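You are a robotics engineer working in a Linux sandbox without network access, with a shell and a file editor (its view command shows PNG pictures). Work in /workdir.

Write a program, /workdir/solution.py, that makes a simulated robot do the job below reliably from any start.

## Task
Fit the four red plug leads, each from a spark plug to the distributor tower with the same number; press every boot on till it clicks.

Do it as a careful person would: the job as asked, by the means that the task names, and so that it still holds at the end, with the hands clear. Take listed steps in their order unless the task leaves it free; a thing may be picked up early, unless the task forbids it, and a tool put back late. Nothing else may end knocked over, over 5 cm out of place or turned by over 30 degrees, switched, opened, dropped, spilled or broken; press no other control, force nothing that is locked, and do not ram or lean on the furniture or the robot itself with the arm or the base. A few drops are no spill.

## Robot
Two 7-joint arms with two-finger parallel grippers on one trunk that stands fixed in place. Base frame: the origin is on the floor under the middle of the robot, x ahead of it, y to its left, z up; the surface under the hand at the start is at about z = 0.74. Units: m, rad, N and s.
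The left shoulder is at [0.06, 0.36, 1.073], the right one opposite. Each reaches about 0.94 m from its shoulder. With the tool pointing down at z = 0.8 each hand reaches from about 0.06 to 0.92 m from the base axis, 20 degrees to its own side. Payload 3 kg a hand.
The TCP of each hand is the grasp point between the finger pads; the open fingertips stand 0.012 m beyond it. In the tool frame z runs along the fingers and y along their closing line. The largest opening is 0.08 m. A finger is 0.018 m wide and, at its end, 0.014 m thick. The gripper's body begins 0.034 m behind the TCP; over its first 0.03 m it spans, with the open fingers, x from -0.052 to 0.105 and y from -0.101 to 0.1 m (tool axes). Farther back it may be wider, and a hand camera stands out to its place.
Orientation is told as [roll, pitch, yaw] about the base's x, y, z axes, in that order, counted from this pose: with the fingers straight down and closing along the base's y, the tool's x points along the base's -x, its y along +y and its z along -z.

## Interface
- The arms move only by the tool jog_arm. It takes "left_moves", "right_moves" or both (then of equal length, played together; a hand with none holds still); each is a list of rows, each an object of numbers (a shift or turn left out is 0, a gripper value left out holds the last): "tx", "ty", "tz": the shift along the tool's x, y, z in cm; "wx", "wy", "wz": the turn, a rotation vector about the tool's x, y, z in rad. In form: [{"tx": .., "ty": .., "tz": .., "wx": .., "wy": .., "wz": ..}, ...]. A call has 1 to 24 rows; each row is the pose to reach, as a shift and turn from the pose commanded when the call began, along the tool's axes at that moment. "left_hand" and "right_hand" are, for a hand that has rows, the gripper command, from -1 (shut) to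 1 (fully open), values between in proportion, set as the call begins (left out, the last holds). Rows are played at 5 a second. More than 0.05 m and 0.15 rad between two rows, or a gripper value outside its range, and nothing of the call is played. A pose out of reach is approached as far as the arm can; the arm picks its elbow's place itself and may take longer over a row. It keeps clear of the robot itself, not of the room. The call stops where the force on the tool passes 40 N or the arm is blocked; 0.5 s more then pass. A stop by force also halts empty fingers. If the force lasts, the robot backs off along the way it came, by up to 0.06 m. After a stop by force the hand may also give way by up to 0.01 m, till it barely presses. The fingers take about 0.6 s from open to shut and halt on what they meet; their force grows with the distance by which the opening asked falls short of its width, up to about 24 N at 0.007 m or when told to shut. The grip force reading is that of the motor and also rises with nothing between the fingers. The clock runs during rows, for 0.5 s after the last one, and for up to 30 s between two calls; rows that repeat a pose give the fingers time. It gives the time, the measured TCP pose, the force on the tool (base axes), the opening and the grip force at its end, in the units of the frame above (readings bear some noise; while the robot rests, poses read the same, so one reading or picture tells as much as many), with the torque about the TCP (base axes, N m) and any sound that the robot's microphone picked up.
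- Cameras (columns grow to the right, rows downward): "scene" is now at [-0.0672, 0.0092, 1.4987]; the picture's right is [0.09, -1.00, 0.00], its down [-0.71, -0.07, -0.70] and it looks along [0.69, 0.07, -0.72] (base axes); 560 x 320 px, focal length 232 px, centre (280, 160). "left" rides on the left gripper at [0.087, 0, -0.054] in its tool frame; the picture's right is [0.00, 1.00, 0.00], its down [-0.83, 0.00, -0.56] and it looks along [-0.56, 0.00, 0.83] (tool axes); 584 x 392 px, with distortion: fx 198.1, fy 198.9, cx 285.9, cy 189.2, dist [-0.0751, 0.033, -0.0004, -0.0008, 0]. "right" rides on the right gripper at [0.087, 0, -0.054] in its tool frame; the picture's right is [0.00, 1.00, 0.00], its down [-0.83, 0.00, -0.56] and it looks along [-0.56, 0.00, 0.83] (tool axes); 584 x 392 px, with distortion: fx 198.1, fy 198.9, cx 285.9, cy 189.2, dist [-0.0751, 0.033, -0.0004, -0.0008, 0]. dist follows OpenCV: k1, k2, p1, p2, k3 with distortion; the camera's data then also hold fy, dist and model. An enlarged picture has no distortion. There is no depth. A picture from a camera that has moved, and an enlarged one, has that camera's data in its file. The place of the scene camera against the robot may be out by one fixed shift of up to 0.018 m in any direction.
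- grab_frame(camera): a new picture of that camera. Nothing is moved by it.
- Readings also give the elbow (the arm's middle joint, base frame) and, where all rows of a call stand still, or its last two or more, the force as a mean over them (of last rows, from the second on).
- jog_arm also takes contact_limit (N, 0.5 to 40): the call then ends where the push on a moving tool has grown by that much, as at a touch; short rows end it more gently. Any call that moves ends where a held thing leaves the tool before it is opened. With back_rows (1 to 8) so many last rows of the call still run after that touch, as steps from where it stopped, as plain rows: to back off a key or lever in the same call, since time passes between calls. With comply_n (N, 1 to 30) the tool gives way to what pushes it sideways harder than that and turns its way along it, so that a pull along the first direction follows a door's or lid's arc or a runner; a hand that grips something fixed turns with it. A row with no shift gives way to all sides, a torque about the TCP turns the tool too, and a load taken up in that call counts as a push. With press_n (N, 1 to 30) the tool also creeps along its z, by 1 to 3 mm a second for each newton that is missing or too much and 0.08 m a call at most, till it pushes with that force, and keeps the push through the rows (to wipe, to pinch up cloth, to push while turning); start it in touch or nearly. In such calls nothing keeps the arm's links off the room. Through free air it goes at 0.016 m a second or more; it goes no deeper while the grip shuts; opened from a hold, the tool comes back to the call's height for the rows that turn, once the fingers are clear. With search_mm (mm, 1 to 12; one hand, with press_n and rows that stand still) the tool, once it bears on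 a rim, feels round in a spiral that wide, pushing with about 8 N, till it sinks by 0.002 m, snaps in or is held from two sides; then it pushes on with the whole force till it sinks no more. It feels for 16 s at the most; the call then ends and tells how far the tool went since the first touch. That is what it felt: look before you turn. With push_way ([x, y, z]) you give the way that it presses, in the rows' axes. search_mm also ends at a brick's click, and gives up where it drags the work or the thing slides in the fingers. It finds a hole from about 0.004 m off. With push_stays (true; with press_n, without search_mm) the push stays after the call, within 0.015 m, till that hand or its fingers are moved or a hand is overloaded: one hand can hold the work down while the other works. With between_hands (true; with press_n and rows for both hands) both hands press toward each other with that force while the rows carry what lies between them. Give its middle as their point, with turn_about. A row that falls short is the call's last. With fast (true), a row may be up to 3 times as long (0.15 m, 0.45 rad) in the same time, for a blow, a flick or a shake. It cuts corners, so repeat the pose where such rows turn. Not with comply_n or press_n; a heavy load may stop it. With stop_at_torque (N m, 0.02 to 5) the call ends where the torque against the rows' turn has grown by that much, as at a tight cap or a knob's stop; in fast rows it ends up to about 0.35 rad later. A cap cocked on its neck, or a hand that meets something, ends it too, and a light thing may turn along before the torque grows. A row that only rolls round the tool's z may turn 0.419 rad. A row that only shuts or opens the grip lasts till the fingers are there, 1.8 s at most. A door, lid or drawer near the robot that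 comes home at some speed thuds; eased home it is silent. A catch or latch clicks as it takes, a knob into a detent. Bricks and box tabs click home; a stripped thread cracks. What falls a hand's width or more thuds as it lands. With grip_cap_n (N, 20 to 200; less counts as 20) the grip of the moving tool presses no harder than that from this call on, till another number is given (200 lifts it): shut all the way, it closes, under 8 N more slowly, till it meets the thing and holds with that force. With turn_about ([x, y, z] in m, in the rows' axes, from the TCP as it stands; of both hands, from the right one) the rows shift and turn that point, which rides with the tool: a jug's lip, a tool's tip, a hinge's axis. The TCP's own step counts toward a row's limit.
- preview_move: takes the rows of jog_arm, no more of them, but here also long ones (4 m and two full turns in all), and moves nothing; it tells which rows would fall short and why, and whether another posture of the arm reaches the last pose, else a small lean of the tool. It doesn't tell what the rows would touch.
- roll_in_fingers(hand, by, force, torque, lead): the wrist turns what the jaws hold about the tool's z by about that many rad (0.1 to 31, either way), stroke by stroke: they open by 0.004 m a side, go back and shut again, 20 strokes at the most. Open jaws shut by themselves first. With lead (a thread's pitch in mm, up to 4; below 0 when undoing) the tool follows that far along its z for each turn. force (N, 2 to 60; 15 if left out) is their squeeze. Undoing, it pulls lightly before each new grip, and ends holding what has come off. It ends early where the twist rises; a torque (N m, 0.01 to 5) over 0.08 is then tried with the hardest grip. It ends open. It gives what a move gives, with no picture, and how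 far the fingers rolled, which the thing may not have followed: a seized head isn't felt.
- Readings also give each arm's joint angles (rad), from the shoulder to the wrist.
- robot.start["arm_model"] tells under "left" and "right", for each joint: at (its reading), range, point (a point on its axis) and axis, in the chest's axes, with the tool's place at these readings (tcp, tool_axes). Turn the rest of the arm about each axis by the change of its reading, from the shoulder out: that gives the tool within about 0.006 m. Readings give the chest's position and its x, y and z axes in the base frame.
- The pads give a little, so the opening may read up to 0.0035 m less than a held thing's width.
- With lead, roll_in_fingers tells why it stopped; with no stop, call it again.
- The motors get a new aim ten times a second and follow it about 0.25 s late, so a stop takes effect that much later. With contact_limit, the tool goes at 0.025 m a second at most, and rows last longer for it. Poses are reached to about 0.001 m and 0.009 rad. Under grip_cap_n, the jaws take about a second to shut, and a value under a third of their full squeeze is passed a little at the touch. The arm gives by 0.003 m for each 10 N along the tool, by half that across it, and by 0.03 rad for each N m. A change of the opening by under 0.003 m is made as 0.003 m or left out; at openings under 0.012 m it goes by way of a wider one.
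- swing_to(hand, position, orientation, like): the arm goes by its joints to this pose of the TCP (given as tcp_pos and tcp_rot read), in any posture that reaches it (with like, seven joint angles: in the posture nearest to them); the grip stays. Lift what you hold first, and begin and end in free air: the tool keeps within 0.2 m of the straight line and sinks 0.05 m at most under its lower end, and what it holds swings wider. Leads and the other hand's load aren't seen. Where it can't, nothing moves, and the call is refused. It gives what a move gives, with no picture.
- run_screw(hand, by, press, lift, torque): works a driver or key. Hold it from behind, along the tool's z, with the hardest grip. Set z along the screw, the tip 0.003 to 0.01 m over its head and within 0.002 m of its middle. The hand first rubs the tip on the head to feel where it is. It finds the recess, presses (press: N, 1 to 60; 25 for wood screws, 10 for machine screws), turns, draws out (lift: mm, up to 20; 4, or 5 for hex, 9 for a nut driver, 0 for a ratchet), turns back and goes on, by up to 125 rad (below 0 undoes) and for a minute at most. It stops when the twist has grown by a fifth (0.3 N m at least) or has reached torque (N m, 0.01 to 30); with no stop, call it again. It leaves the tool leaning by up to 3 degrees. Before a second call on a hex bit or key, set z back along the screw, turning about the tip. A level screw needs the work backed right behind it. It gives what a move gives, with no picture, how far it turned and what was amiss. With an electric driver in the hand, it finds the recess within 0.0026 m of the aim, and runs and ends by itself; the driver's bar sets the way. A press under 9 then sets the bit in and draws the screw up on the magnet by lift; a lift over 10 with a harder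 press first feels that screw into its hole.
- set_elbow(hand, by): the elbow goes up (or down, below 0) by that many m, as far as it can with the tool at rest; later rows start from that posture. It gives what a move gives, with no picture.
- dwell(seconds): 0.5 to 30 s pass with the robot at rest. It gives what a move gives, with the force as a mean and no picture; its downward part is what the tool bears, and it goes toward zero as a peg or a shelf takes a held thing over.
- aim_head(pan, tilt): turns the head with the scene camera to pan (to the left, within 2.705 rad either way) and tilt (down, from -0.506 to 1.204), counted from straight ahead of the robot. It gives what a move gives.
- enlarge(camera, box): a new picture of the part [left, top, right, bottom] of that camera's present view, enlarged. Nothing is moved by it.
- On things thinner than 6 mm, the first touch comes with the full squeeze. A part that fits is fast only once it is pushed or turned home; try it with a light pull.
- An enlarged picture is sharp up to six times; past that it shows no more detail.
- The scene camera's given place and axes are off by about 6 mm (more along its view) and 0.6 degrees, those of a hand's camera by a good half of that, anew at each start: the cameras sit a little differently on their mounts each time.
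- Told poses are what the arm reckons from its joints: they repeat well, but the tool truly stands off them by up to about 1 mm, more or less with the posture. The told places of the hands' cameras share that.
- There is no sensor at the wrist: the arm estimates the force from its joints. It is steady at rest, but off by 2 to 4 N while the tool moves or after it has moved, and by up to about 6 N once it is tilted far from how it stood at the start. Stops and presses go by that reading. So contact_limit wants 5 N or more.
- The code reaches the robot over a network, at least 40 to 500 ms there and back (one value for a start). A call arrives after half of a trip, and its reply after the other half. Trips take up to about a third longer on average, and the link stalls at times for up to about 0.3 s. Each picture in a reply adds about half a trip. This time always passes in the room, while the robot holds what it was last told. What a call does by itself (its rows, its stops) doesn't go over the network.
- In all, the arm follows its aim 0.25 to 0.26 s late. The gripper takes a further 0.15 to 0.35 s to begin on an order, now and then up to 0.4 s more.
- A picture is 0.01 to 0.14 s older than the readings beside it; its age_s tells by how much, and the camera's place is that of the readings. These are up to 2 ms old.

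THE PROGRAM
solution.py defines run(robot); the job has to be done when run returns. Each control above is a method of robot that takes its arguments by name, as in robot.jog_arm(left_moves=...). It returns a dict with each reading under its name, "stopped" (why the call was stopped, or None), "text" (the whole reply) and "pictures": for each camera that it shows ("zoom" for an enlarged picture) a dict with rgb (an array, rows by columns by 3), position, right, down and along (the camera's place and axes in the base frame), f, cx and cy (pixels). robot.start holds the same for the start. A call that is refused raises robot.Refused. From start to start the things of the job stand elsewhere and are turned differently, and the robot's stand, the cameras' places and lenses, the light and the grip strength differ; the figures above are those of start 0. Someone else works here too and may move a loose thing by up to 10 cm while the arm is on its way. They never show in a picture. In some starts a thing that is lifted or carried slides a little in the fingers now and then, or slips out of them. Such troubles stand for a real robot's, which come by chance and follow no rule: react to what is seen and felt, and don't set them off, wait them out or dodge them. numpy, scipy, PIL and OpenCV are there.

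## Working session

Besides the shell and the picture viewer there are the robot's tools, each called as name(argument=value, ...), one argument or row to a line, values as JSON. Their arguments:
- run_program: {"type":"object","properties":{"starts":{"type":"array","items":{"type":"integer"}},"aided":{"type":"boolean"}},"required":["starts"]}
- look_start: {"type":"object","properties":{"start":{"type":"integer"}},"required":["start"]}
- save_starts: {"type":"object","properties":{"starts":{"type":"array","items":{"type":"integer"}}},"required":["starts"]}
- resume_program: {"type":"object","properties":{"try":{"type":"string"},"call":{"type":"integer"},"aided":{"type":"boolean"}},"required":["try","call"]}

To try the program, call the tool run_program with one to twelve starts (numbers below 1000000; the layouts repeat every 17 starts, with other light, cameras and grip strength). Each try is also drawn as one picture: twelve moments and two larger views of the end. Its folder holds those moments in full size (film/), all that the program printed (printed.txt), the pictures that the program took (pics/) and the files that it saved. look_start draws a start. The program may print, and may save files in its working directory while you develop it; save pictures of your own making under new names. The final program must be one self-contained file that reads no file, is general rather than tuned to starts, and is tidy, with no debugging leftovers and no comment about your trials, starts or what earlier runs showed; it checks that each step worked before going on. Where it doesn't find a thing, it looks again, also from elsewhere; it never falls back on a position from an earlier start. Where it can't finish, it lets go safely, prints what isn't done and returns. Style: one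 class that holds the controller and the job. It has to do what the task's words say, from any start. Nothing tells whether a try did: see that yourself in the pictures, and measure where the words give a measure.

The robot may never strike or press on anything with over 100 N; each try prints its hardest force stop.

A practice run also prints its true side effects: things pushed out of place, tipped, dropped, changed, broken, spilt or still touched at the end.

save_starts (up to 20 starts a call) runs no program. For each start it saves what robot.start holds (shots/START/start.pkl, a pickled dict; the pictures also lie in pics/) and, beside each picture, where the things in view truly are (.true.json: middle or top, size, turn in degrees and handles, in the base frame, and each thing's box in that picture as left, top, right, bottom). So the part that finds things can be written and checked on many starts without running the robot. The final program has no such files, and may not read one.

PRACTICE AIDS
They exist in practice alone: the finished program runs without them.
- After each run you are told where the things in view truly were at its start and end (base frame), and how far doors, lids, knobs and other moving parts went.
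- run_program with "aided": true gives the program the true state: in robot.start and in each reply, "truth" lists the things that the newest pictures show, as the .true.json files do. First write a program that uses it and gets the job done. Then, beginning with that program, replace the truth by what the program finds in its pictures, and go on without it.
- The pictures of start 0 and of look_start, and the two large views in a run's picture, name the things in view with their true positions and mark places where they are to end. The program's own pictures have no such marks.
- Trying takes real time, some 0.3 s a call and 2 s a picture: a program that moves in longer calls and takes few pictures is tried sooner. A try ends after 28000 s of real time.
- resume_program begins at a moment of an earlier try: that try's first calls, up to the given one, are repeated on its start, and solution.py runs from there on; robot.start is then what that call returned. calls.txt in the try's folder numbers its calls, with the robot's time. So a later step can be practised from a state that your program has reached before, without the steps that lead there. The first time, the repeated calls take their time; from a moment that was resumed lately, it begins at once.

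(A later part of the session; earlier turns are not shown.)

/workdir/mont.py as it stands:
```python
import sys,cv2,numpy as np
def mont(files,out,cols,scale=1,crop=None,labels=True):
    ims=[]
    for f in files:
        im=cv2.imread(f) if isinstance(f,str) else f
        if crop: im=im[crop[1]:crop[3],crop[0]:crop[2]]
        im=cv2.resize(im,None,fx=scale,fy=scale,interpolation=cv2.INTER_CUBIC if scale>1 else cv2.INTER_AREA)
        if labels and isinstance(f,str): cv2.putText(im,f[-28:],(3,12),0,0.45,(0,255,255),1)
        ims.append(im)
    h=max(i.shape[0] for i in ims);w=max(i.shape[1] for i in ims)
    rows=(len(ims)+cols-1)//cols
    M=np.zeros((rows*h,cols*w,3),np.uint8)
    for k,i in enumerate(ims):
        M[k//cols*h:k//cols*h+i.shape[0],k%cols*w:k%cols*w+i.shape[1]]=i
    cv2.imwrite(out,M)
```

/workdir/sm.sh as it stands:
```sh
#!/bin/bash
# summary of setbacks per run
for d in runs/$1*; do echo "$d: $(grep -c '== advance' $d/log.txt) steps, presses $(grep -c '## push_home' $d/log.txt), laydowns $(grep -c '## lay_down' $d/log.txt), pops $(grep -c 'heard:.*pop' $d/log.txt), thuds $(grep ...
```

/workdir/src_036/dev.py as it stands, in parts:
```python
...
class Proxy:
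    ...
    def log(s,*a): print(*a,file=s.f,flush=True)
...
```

```bash
cd /workdir && ./sm.sh 037; cat pk.py; cat lg.sh
```

```text
runs/037_start150: 14 steps, presses 8, laydowns 1, pops 0, thuds 0, minlean 38.5
runs/037_start151: 12 steps, presses 8, laydowns 0, pops 0, thuds 0, minlean 32.2
runs/037_start152: 16 steps, presses 8, laydowns 0, pops 0, thuds 0, minlean 34.5
  !! take_far_boot RuntimeError('the free boot of the lead does not stand as it should')
  !! take_far_boot RuntimeError('the free boot of the lead does not stand as it should')
  !! take_far_boot RuntimeError('the free boot of the lead does not stand as it should')
  !! take_far_boot RuntimeError('the free boot of the lead does not stand as it should')
runs/037_start153: 15 steps, presses 8, laydowns 1, pops 0, thuds 0, minlean 42.9
  !! take_far_boot RuntimeError('the free boot of the lead does not stand as it should')
runs/037_start154: 16 steps, presses 8, laydowns 1, pops 0, thuds 0, minlean 42.9
  !! take_far_boot RuntimeError('the free boot of the lead does not stand as it should')
  !! take_far_boot RuntimeError('the free boot of the lead does not stand as it should')
runs/037_start155: 18 steps, presses 8, laydowns 1, pops 0, thuds 0, minlean 35.8
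  !! take_far_boot RuntimeError('the free boot of the lead does not stand as it should')
  !! take_far_boot RuntimeError('the free boot of the lead does not stand as it should')
  !! take_far_boot RuntimeError('the free boot of the lead does not stand as it should')
  !! take_far_boot RuntimeError('the free boot of the lead does not stand as it should')
runs/037_start156: 15 steps, presses 8, laydowns 1, pops 0, thuds 0, minlean 42.8
  !! take_far_boot RuntimeError('the free boot of the lead does not stand as it should')
runs/037_start157: 16 steps, presses 8, laydowns 1, pops 0, thuds 0, minlean 36.0
  !! take_far_boot RuntimeError('the free boot of the lead does not stand as it should')
  !! take_far_boot RuntimeError('the free boot of the lead does not stand as it should')
runs/037_start158: 23 steps, presses 8, laydowns 2, pops 0, thuds 0, minlean 42.0
  !! take_far_boot RuntimeError('the free boot of the lead does not stand as it should')
  !! take_far_boot RuntimeError('the free boot of the lead does not stand as it should')
  !! take_far_boot RuntimeError('the free boot of the lead does not stand as it should')
  !! take_far_boot RuntimeError('the free boot of the lead does not stand as it should')
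  !! take_far_boot RuntimeError('the free boot of the lead does not stand as it should')
  !! take_boot RuntimeError('the fingers did not get the boot')
  !! take_far_boot RuntimeError('the free boot of the lead does not stand as it should')
runs/037_start159: 14 steps, presses 8, laydowns 1, pops 0, thuds 0, minlean 36.0
runs/037_start160: 13 steps, presses 8, laydowns 0, pops 0, thuds 0, minlean 35.8
  !! take_far_boot RuntimeError('the free boot of the lead does not stand as it should')
runs/037_start161: 14 steps, presses 8, laydowns 1, pops 0, thuds 0, minlean 39.0
# pk.py run kind [cols scale slice] : montage of the zoom pictures taken just before a logged event
import sys,glob,re
from mont import *
def pics(run,kind):
    out=[]
    for d in sorted(glob.glob('runs/'+run+'*')):
        z=sorted(glob.glob(d+'/pics/*_zoom.png')); L=open(d+'/log.txt').read().split('\n')
        n=sum(' enlarge ' in l for l in L); z=z[len(z)-n:]; k=-1
        for l in L:
            if ' enlarge ' in l: k+=1
            elif re.search(kind,l) and k>=0 and (not out or out[-1]!=z[k]): out.append(z[k])
    return out
if __name__=='__main__':
    f=pics(sys.argv[1],sys.argv[2])
    if len(sys.argv)>5: f=eval('f['+sys.argv[5]+']')
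    print(len(f)); mont(f,'v/a.png',int(sys.argv[3]),float(sys.argv[4]))
#!/bin/bash
# lg.sh run pattern before after
grep -v -e enlarge -e '## survey' runs/$1*/log.txt | sed -e "s/\['stops so far[^]]*\]//; s/, 'stops so far[^]]*\]/]/; s/(the readings are from after the stop); the commanded pose is now the measured one//; s/the force on the tool changed by as much.*/CONTACT/" | grep -B${3:-5} -A${4:-2} -E "$2" | cut -c1-${5:-230}
```

```bash
cd /workdir && python3 pk.py 037 '!! find_slanted' 4 0.7
```

```text
21
```

View /workdir/v/a.png

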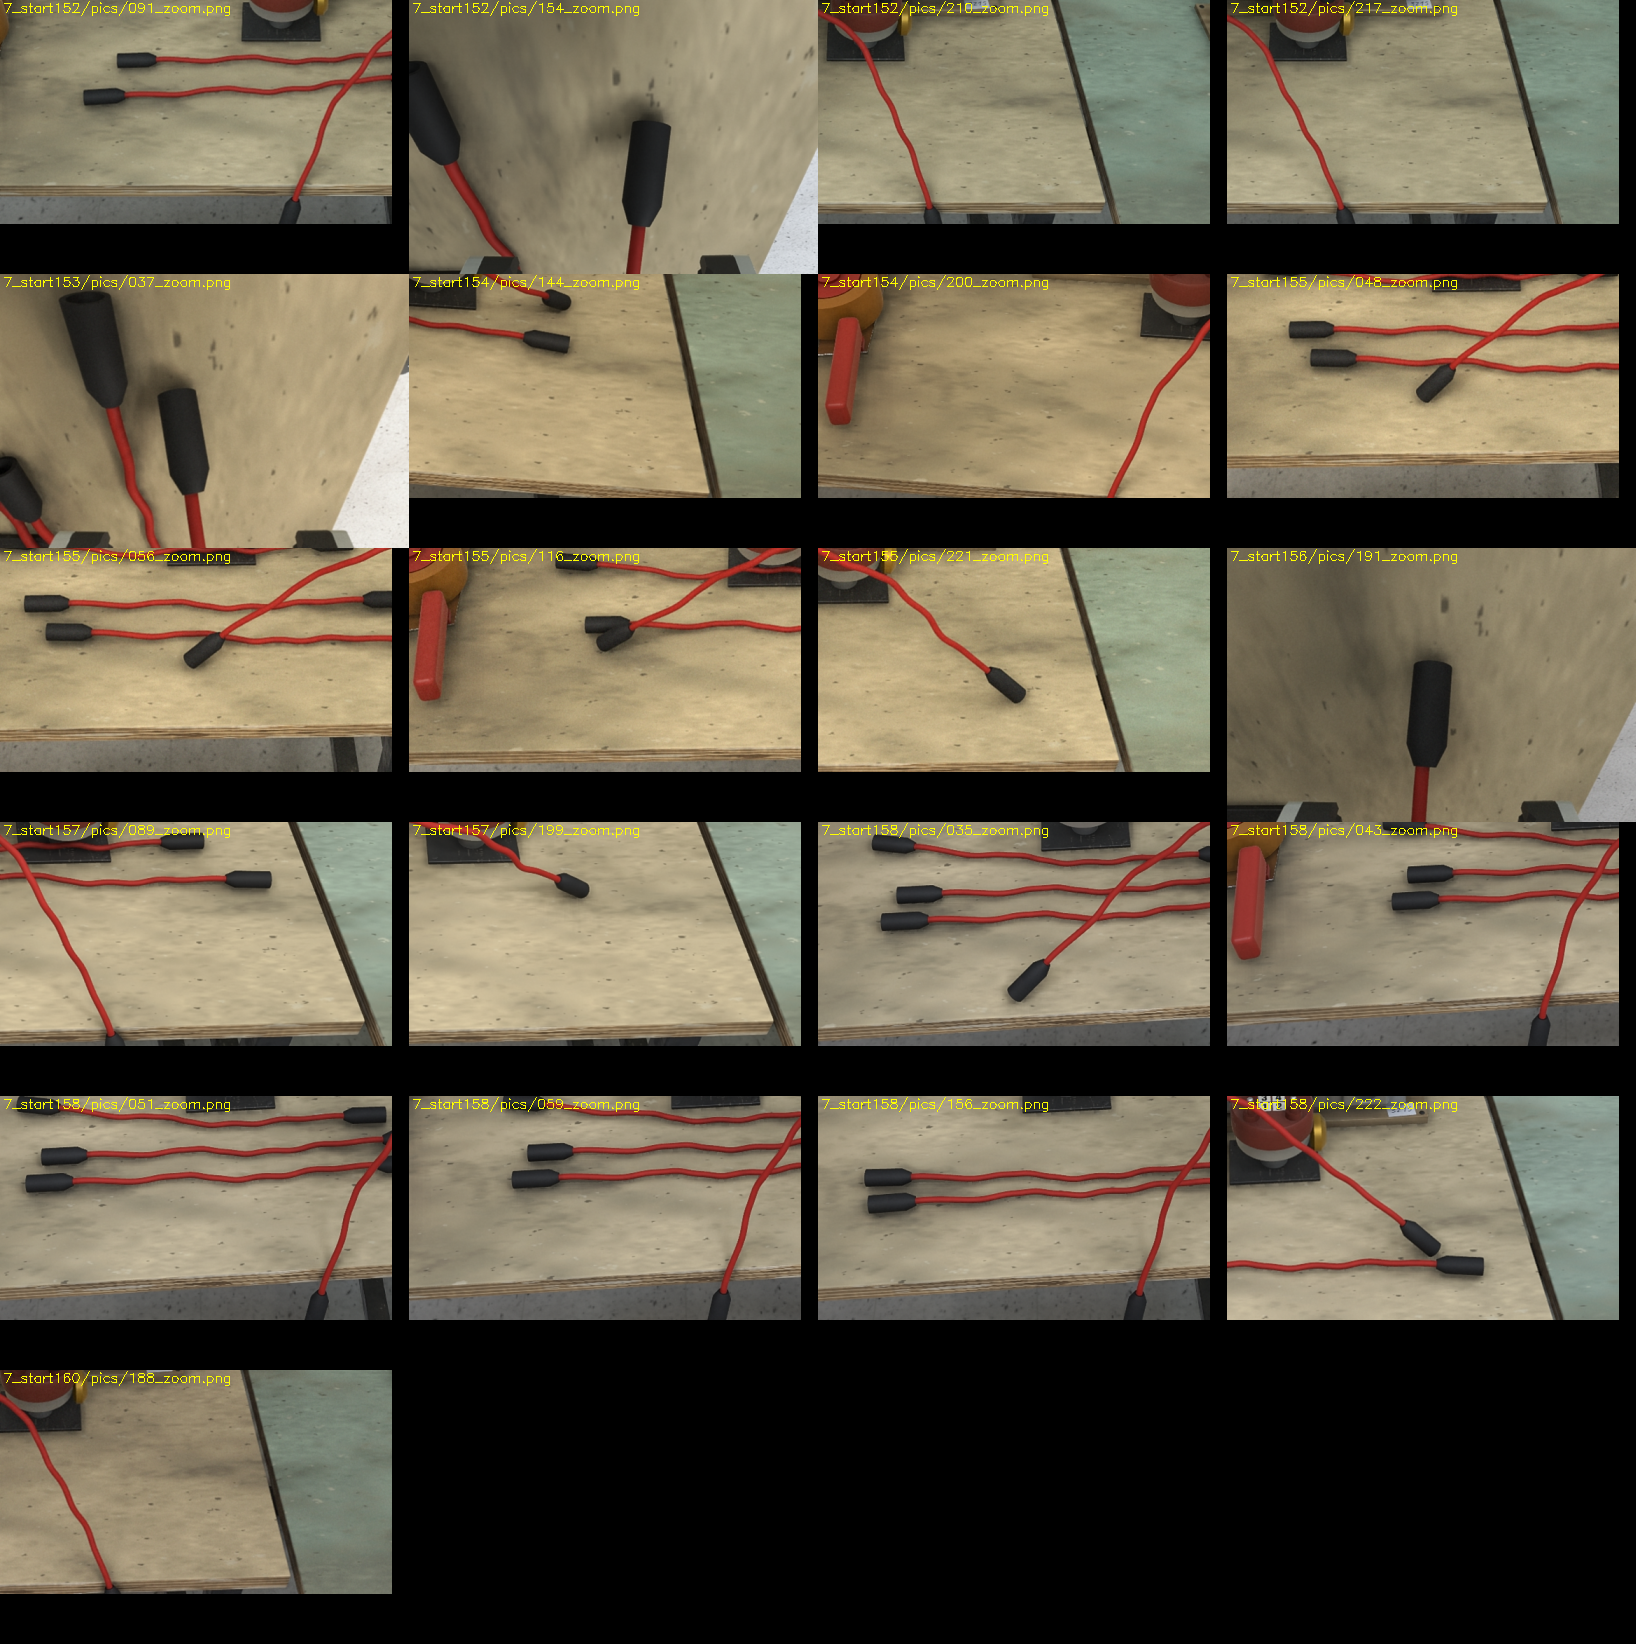

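```bash
cd /workdir && ./lg.sh 037_start158 '!! find_slanted' 8 0 250 | head -70
```

```text
20 R 40.1 7 [0.5322, -0.1923, 0.7574] [-0.002, 0.789, 1.566] F [-1.7, -0.3, -0.9] w 0.027 q [-0.3, 1.0, 0.9, 2.0, -1.3, 1.6, -0.2]  
21 R 41.7 2 [0.5321, -0.1923, 0.7573] [-0.002, 0.789, 1.566] F [-1.6, -0.4, -0.9] w 0.0181 q [-0.3, 1.0, 0.9, 2.0, -1.3, 1.6, -0.2]  
  ## take_boot [] -> None  cpu 1.7
== advance [] ['right'] at call 21
22 R 45.9 17 [0.572, -0.2596, 1.1268] [0.0, 0.522, 1.571] F [-0.1, -0.6, 0.0] w 0.0181 q [-1.1, 0.4, 1.7, 1.9, -0.8, 1.6, -0.8]  
  ## choose_landing [-1] -> [0.5415 0.0592 0.74  ]  cpu 0.1
24 R 49.3 8 [0.5419, -0.0675, 1.0877] [0.0, 0.524, 1.576] F [-2.2, -1.0, 0.2] w 0.0181 q [-0.3, 0.6, 1.3, 1.7, -0.8, 1.8, -0.5]  
26 R 57.1 11 [0.5421, -0.2581, 0.9205] [-0.004, 0.176, 1.574] F [0.3, 0.3, 0.3] w 0.0181 q [-1.1, 0.6, 1.4, 2.3, -0.9, 1.0, -0.7]  
  !! find_slanted RuntimeError('the free boot of the lead does not stand as it should')
  !! take_far_boot RuntimeError('the free boot of the lead does not stand as it should')
== advance [] ['right'] at call 27
28 R 61.0 11 [0.5731, -0.2601, 1.1278] [0.005, 0.52, 1.576] F [-1.0, 0.9, 0.5] w 0.0181 q [-1.1, 0.3, 1.7, 1.9, -0.8, 1.6, -0.9]  
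  ## choose_landing [-1] -> [0.5211 0.1591 0.74  ]  cpu 0.1
30 R 65.1 12 [0.5229, 0.0313, 1.0865] [-0.002, 0.523, 1.574] F [-3.5, 0.5, -1.6] w 0.0181 q [0.1, 0.7, 1.1, 1.4, -0.8, 1.9, -0.4]  
32 R 72.9 11 [0.5209, -0.1587, 0.9208] [0.0, 0.178, 1.574] F [-1.0, 1.6, 0.6] w 0.0181 q [-0.9, 0.6, 1.4, 2.3, -0.9, 1.1, -0.5]  
  !! find_slanted RuntimeError('the free boot of the lead does not stand as it should')
  !! take_far_boot RuntimeError('the free boot of the lead does not stand as it should')
== advance [] ['right'] at call 33
34 R 76.9 13 [0.5729, -0.2601, 1.1275] [0.002, 0.521, 1.571] F [-0.5, 0.6, 0.8] w 0.0181 q [-1.1, 0.3, 1.7, 1.9, -0.8, 1.6, -0.9]  
  ## choose_landing [-1] -> [0.5216 0.0191 0.74  ]  cpu 0.1
36 R 80.1 7 [0.5212, -0.1082, 1.0873] [0.0, 0.525, 1.577] F [0.2, -0.4, -1.1] w 0.0181 q [-0.6, 0.4, 1.4, 1.9, -0.7, 1.7, -0.6]  
38 R 87.9 11 [0.5232, -0.2993, 0.9207] [-0.002, 0.178, 1.576] F [0.0, 0.7, 1.5] w 0.0181 q [-1.3, 0.5, 1.5, 2.4, -0.9, 1.0, -0.8]  
  !! find_slanted RuntimeError('the free boot of the lead does not stand as it should')
  !! take_far_boot RuntimeError('the free boot of the lead does not stand as it should')
== advance [] ['right'] at call 39
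40 R 91.6 11 [0.5728, -0.2591, 1.1275] [0.0, 0.518, 1.569] F [-1.1, 1.0, -1.2] w 0.0181 q [-1.2, 0.2, 1.7, 1.9, -0.7, 1.5, -1.0]  
  ## choose_landing [-1] -> [0.5213 0.0991 0.74  ]  cpu 0.1
42 R 95.4 10 [0.5214, -0.029, 1.0866] [-0.003, 0.525, 1.573] F [-0.4, 0.0, 2.4] w 0.0181 q [-0.2, 0.5, 1.2, 1.6, -0.8, 1.8, -0.5]  
44 R 103.3 11 [0.5222, -0.2195, 0.9204] [0.005, 0.173, 1.572] F [-0.5, -0.8, 1.1] w 0.0181 q [-1.0, 0.5, 1.4, 2.4, -0.8, 0.9, -0.7]  
  !! find_slanted RuntimeError('the free boot of the lead does not stand as it should')
--
119 L 248.8 3 [0.5603, 0.1567, 0.8223] [-0.003, 0.0, -1.576] F [0.4, 0.6, -0.2] w 0.027 q [-0.7, 0.8, 1.1, 2.2, -1.1, 0.8, -0.5]  
  ## lay_down [left] -> None  cpu 0.0
== advance [2, 4] ['right'] at call 119
120 L 251.2 8 [0.6501, 0.3, 0.9832] [-0.004, -0.096, -1.391] F [-0.9, -0.3, 0.6] w 0.027 q [-1.1, 0.8, 1.4, 2.0, -0.8, 1.1, -0.8]  
121 R 254.9 15 [0.5724, -0.2587, 1.1271] [-0.002, 0.52, 1.572] F [0.4, 0.5, 0.5] w 0.0181 q [-1.2, 0.2, 1.7, 1.9, -0.7, 1.5, -0.9]  
  ## choose_landing [-1] -> [0.5216 0.0391 0.74  ]  cpu 0.2
123 R 258.6 8 [0.5221, -0.0889, 1.0879] [0.007, 0.525, 1.583] F [1.7, -0.2, -0.8] w 0.0181 q [-0.4, 0.4, 1.3, 1.8, -0.7, 1.7, -0.6]  
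125 R 266.5 11 [0.5231, -0.2795, 0.92] [-0.005, 0.173, 1.574] F [-0.5, 0.7, -1.1] w 0.0181 q [-1.3, 0.4, 1.5, 2.4, -0.7, 0.9, -0.8]  
  !! find_slanted RuntimeError('the free boot of the lead does not stand as it should')
--
179 L 358.4 7 [0.5812, 0.1742, 0.7566] [-0.002, 0.787, -1.605] F [-0.1, 0.1, 1.8] w 0.027 q [-0.3, 1.3, 1.1, 1.8, -1.6, 1.8, -0.3]  
180 L 360.1 2 [0.5812, 0.1743, 0.7566] [-0.002, 0.787, -1.605] F [0.0, 0.1, 1.8] w 0.0181 q [-0.3, 1.3, 1.1, 1.8, -1.6, 1.8, -0.3]  
  ## take_boot [] -> None  cpu 0.8
== advance [2, 4, 3, 5] ['left'] at call 180
181 L 364.0 16 [0.5703, 0.2177, 1.1264] [0.004, 0.524, -1.564] F [-0.5, 1.3, 1.1] w 0.0181 q [-0.8, 0.9, 1.8, 1.8, -1.1, 2.0, -0.6]  
  ## choose_landing [1] -> [ 0.6123 -0.1806  0.74  ]  cpu 0.1
183 L 368.2 12 [0.6101, -0.0535, 1.0896] [0.003, 0.526, -1.571] F [0.3, 0.3, 0.6] w 0.0181 q [0.3, 1.1, 1.2, 0.7, -1.3, 2.2, -0.7]  
185 L 376.1 11 [0.6104, 0.1384, 0.9198] [-0.005, 0.173, -1.567] F [-1.0, 1.4, 0.7] w 0.0181 q [-0.7, 1.2, 1.5, 1.9, -1.3, 1.5, -0.4]  
  !! find_slanted RuntimeError('the free boot of the lead does not stand as it should')
```

```bash
cd /workdir && cat > t_land.py <<'EOF'
import glob,re,sys,numpy as np
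np.set_printoptions(precision=3,suppress=True,linewidth=200)
def arr(s): return np.array([float(v) for v in s.replace(',',' ').split()])
rows=[]
for run in sys.argv[1:]:
  for d in sorted(glob.glob('runs/'+run+'*')):
    L=open(d+'/log.txt').read().split('\n')
    D=None
    for i,l in enumerate(L):
        if '## calibrate' in l: D=arr(re.search(r'True \[([^]]*)\]',l).group(1))
        if '## choose_grasp' in l: g=re.search(r'lean=(\S+) skew=(\S+)',l); g=g.groups() if g else None
        if '## choose_landing' in l:
            spot=arr(re.search(r'-> \[([^]]*)\]',l).group(1))
            mv=[];res=None
            for m in L[i+1:]:
                k=re.match(r'(\d+) ([LR]) ([\d.]+) (\d+) \[([^]]*)\] \[([^]]*)\].* q \[([^]]*)\]',m)
                if k: mv.append(k.groups())
                if 'find_slanted' in m: res=m;break
                if 'lay_down' in m or '== adv' in m: break
            if res is None or len(mv)<2: continue
            if '!!' in res: r='MISS'
            else:
                mo=arr(re.search(r'mouth=\[([^]]*)\]',res).group(1)); o=arr(re.search(r'out=\[([^]]*)\]',res).group(1))
                s=1 if mv[0][1]=='L' else -1
                r=f'dx {mo[0]-spot[0]:+.3f} dy {s*(mo[1]-spot[1]):+.3f} dip {np.degrees(np.arcsin(-o[2])):.0f}'
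            print(d[5:],mv[0][1],g,'D',D[:2],'spot',spot[:2],'n',[m[3] for m in mv],'dt %.1f'%(float(mv[-1][2])-float(mv[0][2])),'q',mv[-1][6].replace(' ',''),r)
EOF
python3 t_land.py 037 | cut -c1-200
```

```text
037_start150 R ('45', '0') D [ 0.66 -0.07] spot [0.47  0.049] n ['10', '11'] dt 7.5 q -1.5,0.6,1.7,2.5,-0.9,1.0,-0.6 dx +0.003 dy -0.008 dip 42
037_start150 L ('45', '0') D [ 0.66 -0.07] spot [ 0.47  -0.111] n ['7', '11'] dt 7.5 q -1.2,0.7,1.6,2.5,-1.0,1.1,-0.5 dx +0.026 dy -0.008 dip 43
037_start150 L ('45', '0') D [ 0.66 -0.07] spot [ 0.521 -0.251] n ['12', '11'] dt 7.6 q -0.7,1.2,1.6,2.0,-1.3,1.6,-0.2 dx +0.012 dy -0.014 dip 42
037_start150 R ('0', '0') D [ 0.66 -0.07] spot [0.52  0.109] n ['12', '11'] dt 7.5 q -1.4,1.0,1.4,2.5,-0.7,0.6,-1.0 dx -0.023 dy -0.008 dip 44
037_start150 L ('0', '0') D [ 0.66 -0.07] spot [ 0.521 -0.251] n ['12', '11'] dt 7.5 q -1.5,-0.5,2.1,2.1,0.3,0.9,-1.2 dx +0.002 dy +0.005 dip 56
037_start151 L ('45', '0') D [0.66 0.03] spot [ 0.469 -0.169] n ['13', '11'] dt 7.4 q -1.0,0.4,1.5,2.4,-0.7,0.9,-0.6 dx -0.014 dy -0.000 dip 48
037_start151 R ('45', '15') D [0.66 0.03] spot [0.471 0.191] n ['12', '11'] dt 7.4 q -0.9,0.5,1.5,2.4,-0.8,1.0,-0.4 dx +0.005 dy -0.004 dip 47
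037_start151 R ('45', '0') D [0.66 0.03] spot [0.491 0.211] n ['12', '11'] dt 7.4 q -1.4,-0.3,2.0,2.3,0.2,0.8,-1.1 dx +0.005 dy +0.002 dip 55
037_start151 L ('45', '0') D [0.66 0.03] spot [ 0.519 -0.149] n ['12', '11'] dt 7.5 q -0.8,0.5,1.3,2.3,-0.8,1.0,-0.6 dx -0.001 dy +0.024 dip 59
037_start152 L ('45', '0') D [ 0.711 -0.019] spot [ 0.521 -0.12 ] n ['9', '11'] dt 8.1 q -1.0,0.6,1.4,2.3,-0.9,1.1,-0.5 dx -0.000 dy -0.009 dip 45
037_start152 R ('45', '0') D [ 0.711 -0.019] spot [0.541 0.08 ] n ['9', '11'] dt 8.0 q -1.0,0.5,1.4,2.3,-0.8,1.0,-0.7 MISS
037_start152 R ('45', '0') D [ 0.711 -0.019] spot [0.521 0.12 ] n ['11', '11'] dt 8.1 q -1.0,0.5,1.4,2.3,-0.8,1.0,-0.6 dx -0.003 dy -0.009 dip 48
037_start152 L ('45', '0') D [ 0.711 -0.019] spot [ 0.571 -0.2  ] n ['12', '11'] dt 8.2 q -0.7,1.1,1.5,2.0,-1.3,1.5,-0.4 dx -0.008 dy -0.006 dip 45
037_start152 L ('45', '0') D [ 0.711 -0.019] spot [ 0.571 -0.16 ] n ['11', '11'] dt 8.0 q -0.8,1.1,1.5,2.1,-1.2,1.5,-0.4 dx +0.002 dy -0.003 dip 51
037_start152 L ('45', '-15') D [ 0.711 -0.019] spot [ 0.571 -0.2  ] n ['12', '11'] dt 8.1 q -0.6,0.6,1.1,2.0,-0.8,1.1,-0.6 MISS
037_start152 L ('45', '-15') D [ 0.711 -0.019] spot [ 0.571 -0.16 ] n ['11', '11'] dt 8.1 q -0.7,0.6,1.2,2.1,-0.9,1.1,-0.6 MISS
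037_start152 L ('45', '-15') D [ 0.711 -0.019] spot [ 0.541 -0.2  ] n ['12', '11'] dt 8.1 q -0.7,0.7,1.3,2.1,-0.9,1.1,-0.5 dx +0.005 dy -0.005 dip 47
037_start153 L ('45', '0') D [0.66 0.03] spot [ 0.48 -0.15] n ['12', '11'] dt 7.4 q -1.0,0.4,1.5,2.4,-0.8,0.9,-0.6 dx +0.019 dy -0.001 dip 50
037_start153 L ('45', '0') D [0.66 0.03] spot [ 0.48 -0.11] n ['11', '11'] dt 7.4 q -1.4,0.1,1.8,2.5,-0.3,0.7,-0.9 dx +0.004 dy +0.003 dip 54
037_start153 R ('45', '0') D [0.66 0.03] spot [0.521 0.21 ] n ['12', '11'] dt 7.4 q -0.7,0.6,1.3,2.2,-0.9,1.1,-0.4 dx +0.010 dy -0.009 dip 44
037_start153 L ('45', '-15') D [0.66 0.03] spot [ 0.52 -0.15] n ['12', '11'] dt 7.4 q -1.0,1.2,1.6,2.2,-1.3,1.5,-0.3 dx +0.012 dy -0.009 dip 42
037_start153 R ('0', '0') D [0.66 0.03] spot [0.521 0.21 ] n ['12', '11'] dt 7.4 q -1.1,1.0,1.4,2.4,-0.8,0.5,-0.7 dx -0.000 dy +0.011 dip 58
037_start153 L ('0', '0') D [0.66 0.03] spot [ 0.52 -0.15] n ['12', '11'] dt 7.4 q -1.6,-0.3,2.0,2.3,0.1,0.8,-1.2 dx +0.004 dy +0.004 dip 54
037_start154 R ('45', '0') D [ 0.711 -0.02 ] spot [0.521 0.059] n ['9', '11'] dt 7.3 q -1.2,0.6,1.5,2.4,-1.0,1.1,-0.6 dx -0.006 dy -0.011 dip 27
037_start154 L ('45', '0') D [ 0.711 -0.02 ] spot [ 0.551 -0.221] n ['13', '11'] dt 7.3 q -0.6,0.8,1.3,2.0,-1.0,1.2,-0.4 dx -0.037 dy -0.001 dip 44
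037_start154 L ('45', '0') D [ 0.711 -0.02 ] spot [ 0.561 -0.201] n ['12', '11'] dt 7.3 q -0.7,1.2,1.5,2.0,-1.3,1.5,-0.3 MISS
037_start154 L ('45', '0') D [ 0.711 -0.02 ] spot [ 0.531 -0.201] n ['12', '11'] dt 7.4 q -0.8,1.1,1.5,2.1,-1.2,1.5,-0.3 dx +0.026 dy -0.007 dip 44
037_start154 R ('0', '0') D [ 0.711 -0.02 ] spot [0.571 0.159] n ['12', '11'] dt 7.3 q -1.1,1.0,1.4,2.3,-0.7,0.6,-0.9 MISS
037_start154 R ('0', '0') D [ 0.711 -0.02 ] spot [0.571 0.119] n ['11', '11'] dt 7.5 q -1.2,1.0,1.4,2.3,-0.7,0.6,-1.0 dx -0.000 dy -0.000 dip 49
037_start154 L ('0', '0') D [ 0.711 -0.02 ] spot [ 0.572 -0.201] n ['12', '11'] dt 7.5 q -0.6,0.7,1.2,2.0,-0.9,1.1,-0.5 dx +0.008 dy +0.008 dip 58
037_start155 R ('45', '0') D [ 0.711 -0.02 ] spot [0.521 0.04 ] n ['8', '11'] dt 7.6 q -1.3,0.7,1.5,2.4,-1.0,1.1,-0.7 MISS
037_start155 R ('45', '0') D [ 0.711 -0.02 ] spot [ 0.521 -0.001] n ['6', '11'] dt 7.6 q -1.4,0.6,1.6,2.4,-0.9,1.0,-0.8 MISS
037_start155 R ('45', '0') D [ 0.711 -0.02 ] spot [0.52 0.16] n ['12', '11'] dt 7.7 q -0.8,0.5,1.3,2.3,-0.8,1.0,-0.6 dx +0.003 dy -0.011 dip 46
037_start155 R ('45', '0') D [ 0.711 -0.02 ] spot [0.55 0.16] n ['12', '11'] dt 7.6 q -0.8,0.6,1.3,2.2,-0.8,1.1,-0.6 MISS
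037_start155 R ('45', '0') D [ 0.711 -0.02 ] spot [0.551 0.12 ] n ['11', '11'] dt 7.6 q -0.9,0.6,1.3,2.2,-0.9,1.0,-0.6 dx -0.011 dy -0.010 dip 43
037_start155 R ('45', '0') D [ 0.711 -0.02 ] spot [0.571 0.16 ] n ['12', '11'] dt 7.6 q -0.7,0.6,1.2,2.1,-0.9,1.1,-0.6 dx +0.010 dy -0.015 dip 40
037_start155 L ('15', '0') D [ 0.711 -0.02 ] spot [ 0.572 -0.2  ] n ['12', '11'] dt 7.7 q -0.9,0.7,1.3,2.2,-0.6,0.6,-0.8 MISS
037_start155 L ('15', '0') D [ 0.711 -0.02 ] spot [ 0.572 -0.16 ] n ['11', '11'] dt 8.4 q -1.0,0.7,1.3,2.3,-0.6,0.6,-0.9 dx -0.026 dy -0.001 dip 48
037_start155 R ('15', '0') D [ 0.711 -0.02 ] spot [0.571 0.16 ] n ['12', '11'] dt 7.6 q -0.7,0.7,1.2,2.1,-0.9,1.1,-0.6 dx -0.005 dy +0.015 dip 57
037_start156 L ('45', '0') D [ 0.66  -0.069] spot [ 0.47  -0.149] n ['8', '11'] dt 7.4 q -1.1,0.6,1.6,2.4,-0.9,1.0,-0.5 dx +0.034 dy -0.005 dip 44
037_start156 L ('45', '0') D [ 0.66  -0.069] spot [ 0.5   -0.249] n ['12', '11'] dt 8.1 q -0.6,0.6,1.3,2.1,-0.9,1.1,-0.4 dx +0.011 dy -0.009 dip 44
037_start156 R ('45', '0') D [ 0.66  -0.069] spot [0.52  0.111] n ['12', '11'] dt 7.4 q -1.6,-0.2,1.9,2.4,0.1,0.7,-1.2 dx -0.003 dy +0.007 dip 55
037_start156 L ('15', '0') D [ 0.66  -0.069] spot [ 0.52  -0.249] n ['12', '11'] dt 7.3 q -0.9,0.7,1.3,2.3,-0.7,0.6,-0.6 dx -0.004 dy +0.001 dip 49
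037_start156 L ('15', '0') D [ 0.66  -0.069] spot [ 0.52  -0.209] n ['11', '11'] dt 7.4 q -1.0,0.6,1.3,2.4,-0.6,0.5,-0.8 dx +0.003 dy +0.010 dip 55
037_start156 R ('15', '0') D [ 0.66  -0.069] spot [0.52  0.111] n ['12', '11'] dt 7.3 q -1.0,0.4,1.4,2.4,-0.7,0.9,-0.7 dx -0.001 dy +0.014 dip 62
037_start157 R ('45', '0') D [ 0.712 -0.119] spot [0.572 0.021] n ['11', '11'] dt 7.5 q -1.1,0.6,1.4,2.2,-0.9,1.0,-0.8 dx -0.006 dy -0.007 dip 48
037_start157 L ('45', '0') D [ 0.712 -0.119] spot [ 0.552 -0.239] n ['10', '11'] dt 7.4 q -0.6,0.8,1.3,2.0,-1.0,1.3,-0.4 MISS
037_start157 L ('45', '0') D [ 0.712 -0.119] spot [ 0.522 -0.259] n ['11', '11'] dt 7.4 q -0.6,0.8,1.4,2.1,-1.0,1.3,-0.3 dx -0.019 dy -0.006 dip 44
037_start157 R ('45', '15') D [ 0.712 -0.119] spot [0.572 0.061] n ['12', '11'] dt 7.5 q -1.9,-0.3,2.1,2.3,0.2,0.7,-1.5 dx -0.020 dy -0.008 dip 47
037_start157 L ('15', '0') D [ 0.712 -0.119] spot [ 0.552 -0.239] n ['10', '11'] dt 7.5 q -0.9,1.0,1.4,2.2,-1.0,0.8,-0.5 MISS
037_start157 L ('15', '0') D [ 0.712 -0.119] spot [ 0.522 -0.259] n ['11', '11'] dt 7.5 q -0.9,1.0,1.4,2.3,-1.0,0.8,-0.4 dx -0.003 dy +0.000 dip 51
037_start157 R ('15', '0') D [ 0.712 -0.119] spot [0.572 0.061] n ['12', '11'] dt 7.4 q -1.0,0.6,1.3,2.2,-0.9,1.0,-0.7 dx -0.004 dy +0.015 dip 57
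037_start158 R ('45', '0') D [ 0.712 -0.02 ] spot [0.541 0.059] n ['8', '11'] dt 7.8 q -1.1,0.6,1.4,2.3,-0.9,1.0,-0.7 MISS
037_start158 R ('45', '0') D [ 0.712 -0.02 ] spot [0.521 0.159] n ['12', '11'] dt 7.8 q -0.9,0.6,1.4,2.3,-0.9,1.1,-0.5 MISS
037_start158 R ('45', '0') D [ 0.712 -0.02 ] spot [0.522 0.019] n ['7', '11'] dt 7.8 q -1.3,0.5,1.5,2.4,-0.9,1.0,-0.8 MISS
037_start158 R ('45', '0') D [ 0.712 -0.02 ] spot [0.521 0.099] n ['10', '11'] dt 7.9 q -1.0,0.5,1.4,2.4,-0.8,0.9,-0.7 MISS
037_start158 L ('45', '-15') D [ 0.712 -0.02 ] spot [ 0.522 -0.081] n ['8', '11'] dt 7.9 q -1.2,0.6,1.5,2.4,-0.9,1.1,-0.6 dx +0.002 dy +0.007 dip 57
037_start158 L ('15', '0') D [ 0.712 -0.02 ] spot [ 0.522 -0.081] n ['8', '11'] dt 7.9 q -1.4,0.9,1.5,2.5,-0.9,0.8,-0.8 dx +0.009 dy -0.008 dip 45
037_start158 R ('15', '0') D [ 0.712 -0.02 ] spot [0.522 0.039] n ['8', '11'] dt 7.9 q -1.3,0.4,1.5,2.4,-0.7,0.9,-0.8 MISS
037_start158 R ('15', '0') D [ 0.712 -0.02 ] spot [ 0.522 -0.001] n ['6', '11'] dt 7.8 q -1.7,-0.1,1.8,2.5,-0.2,0.7,-1.3 dx -0.003 dy +0.001 dip 49
037_start158 L ('45', '0') D [ 0.712 -0.02 ] spot [ 0.612 -0.181] n ['12', '11'] dt 7.9 q -0.7,1.2,1.5,1.9,-1.3,1.5,-0.4 MISS
037_start158 L ('45', '0') D [ 0.712 -0.02 ] spot [ 0.522 -0.081] n ['8', '11'] dt 8.0 q -1.2,1.1,1.6,2.3,-1.3,1.5,-0.4 dx -0.002 dy +0.003 dip 52
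037_start158 R ('45', '0') D [ 0.712 -0.02 ] spot [0.571 0.159] n ['12', '11'] dt 7.8 q -0.8,0.8,1.3,2.1,-1.0,1.2,-0.5 dx +0.016 dy -0.008 dip 43
037_start159 L ('45', '0') D [0.66 0.08] spot [ 0.49  -0.101] n ['12', '11'] dt 7.4 q -1.2,-0.1,1.5,2.5,-0.2,0.7,-1.1 dx -0.001 dy -0.008 dip 45
037_start159 R ('45', '0') D [0.66 0.08] spot [0.51  0.199] n ['10', '11'] dt 7.3 q -0.7,0.6,1.3,2.2,-0.8,1.1,-0.5 dx -0.003 dy -0.000 dip 52
037_start159 L ('45', '0') D [0.66 0.08] spot [ 0.52  -0.101] n ['12', '11'] dt 7.3 q -1.1,1.1,1.6,2.3,-1.2,1.4,-0.4 dx +0.010 dy -0.009 dip 44
037_start159 L ('15', '0') D [0.66 0.08] spot [ 0.52  -0.101] n ['12', '11'] dt 7.3 q -1.3,0.6,1.5,2.5,-0.5,0.6,-1.0 dx +0.011 dy +0.012 dip 52
037_start159 R ('15', '0') D [0.66 0.08] spot [0.52  0.259] n ['12', '11'] dt 7.4 q -0.5,0.7,1.3,2.1,-0.9,1.2,-0.4 dx +0.005 dy +0.000 dip 49
037_start160 L ('45', '0') D [0.661 0.03 ] spot [ 0.471 -0.011] n ['7', '11'] dt 7.6 q -1.6,0.7,1.7,2.6,-1.0,1.1,-0.6 dx -0.001 dy -0.015 dip 20
037_start160 R ('45', '0') D [0.661 0.03 ] spot [0.49  0.209] n ['12', '11'] dt 8.2 q -0.7,0.5,1.4,2.3,-0.8,1.0,-0.4 dx -0.016 dy -0.006 dip 44
037_start160 L ('45', '-15') D [0.661 0.03 ] spot [ 0.522 -0.151] n ['12', '11'] dt 7.6 q -0.9,1.2,1.6,2.2,-1.3,1.5,-0.3 dx -0.000 dy -0.011 dip 43
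037_start160 L ('45', '-15') D [0.661 0.03 ] spot [ 0.522 -0.151] n ['12', '11'] dt 7.5 q -1.6,-0.3,2.0,2.3,0.1,0.8,-1.2 MISS
037_start160 L ('45', '-15') D [0.661 0.03 ] spot [ 0.521 -0.111] n ['11', '11'] dt 7.5 q -1.7,-0.2,2.1,2.4,-0.0,0.7,-1.2 dx +0.001 dy +0.015 dip 66
037_start161 R ('45', '0') D [ 0.711 -0.02 ] spot [0.521 0.08 ] n ['9', '11'] dt 7.8 q -1.2,0.6,1.5,2.4,-0.9,1.0,-0.6 dx -0.009 dy -0.012 dip 28
037_start161 L ('45', '0') D [ 0.711 -0.02 ] spot [ 0.531 -0.2  ] n ['12', '11'] dt 7.9 q -0.7,0.7,1.3,2.2,-0.9,1.2,-0.4 dx +0.010 dy -0.008 dip 44
037_start161 R ('45', '0') D [ 0.711 -0.02 ] spot [0.571 0.16 ] n ['12', '11'] dt 7.9 q -0.7,0.6,1.2,2.1,-0.9,1.1,-0.6 dx +0.015 dy -0.007 dip 44
037_start161 R ('-15', '0') D [ 0.711 -0.02 ] spot [0.571 0.16 ] n ['12', '11'] dt 7.9 q -1.2,1.2,1.3,2.3,-0.6,0.5,-1.1 dx -0.002 dy -0.001 dip 44
037_start161 L ('-15', '0') D [ 0.711 -0.02 ] spot [ 0.571 -0.2  ] n ['12', '11'] dt 8.6 q -0.6,0.7,1.2,2.0,-0.9,1.2,-0.5 dx -0.005 dy -0.001 dip 48
```

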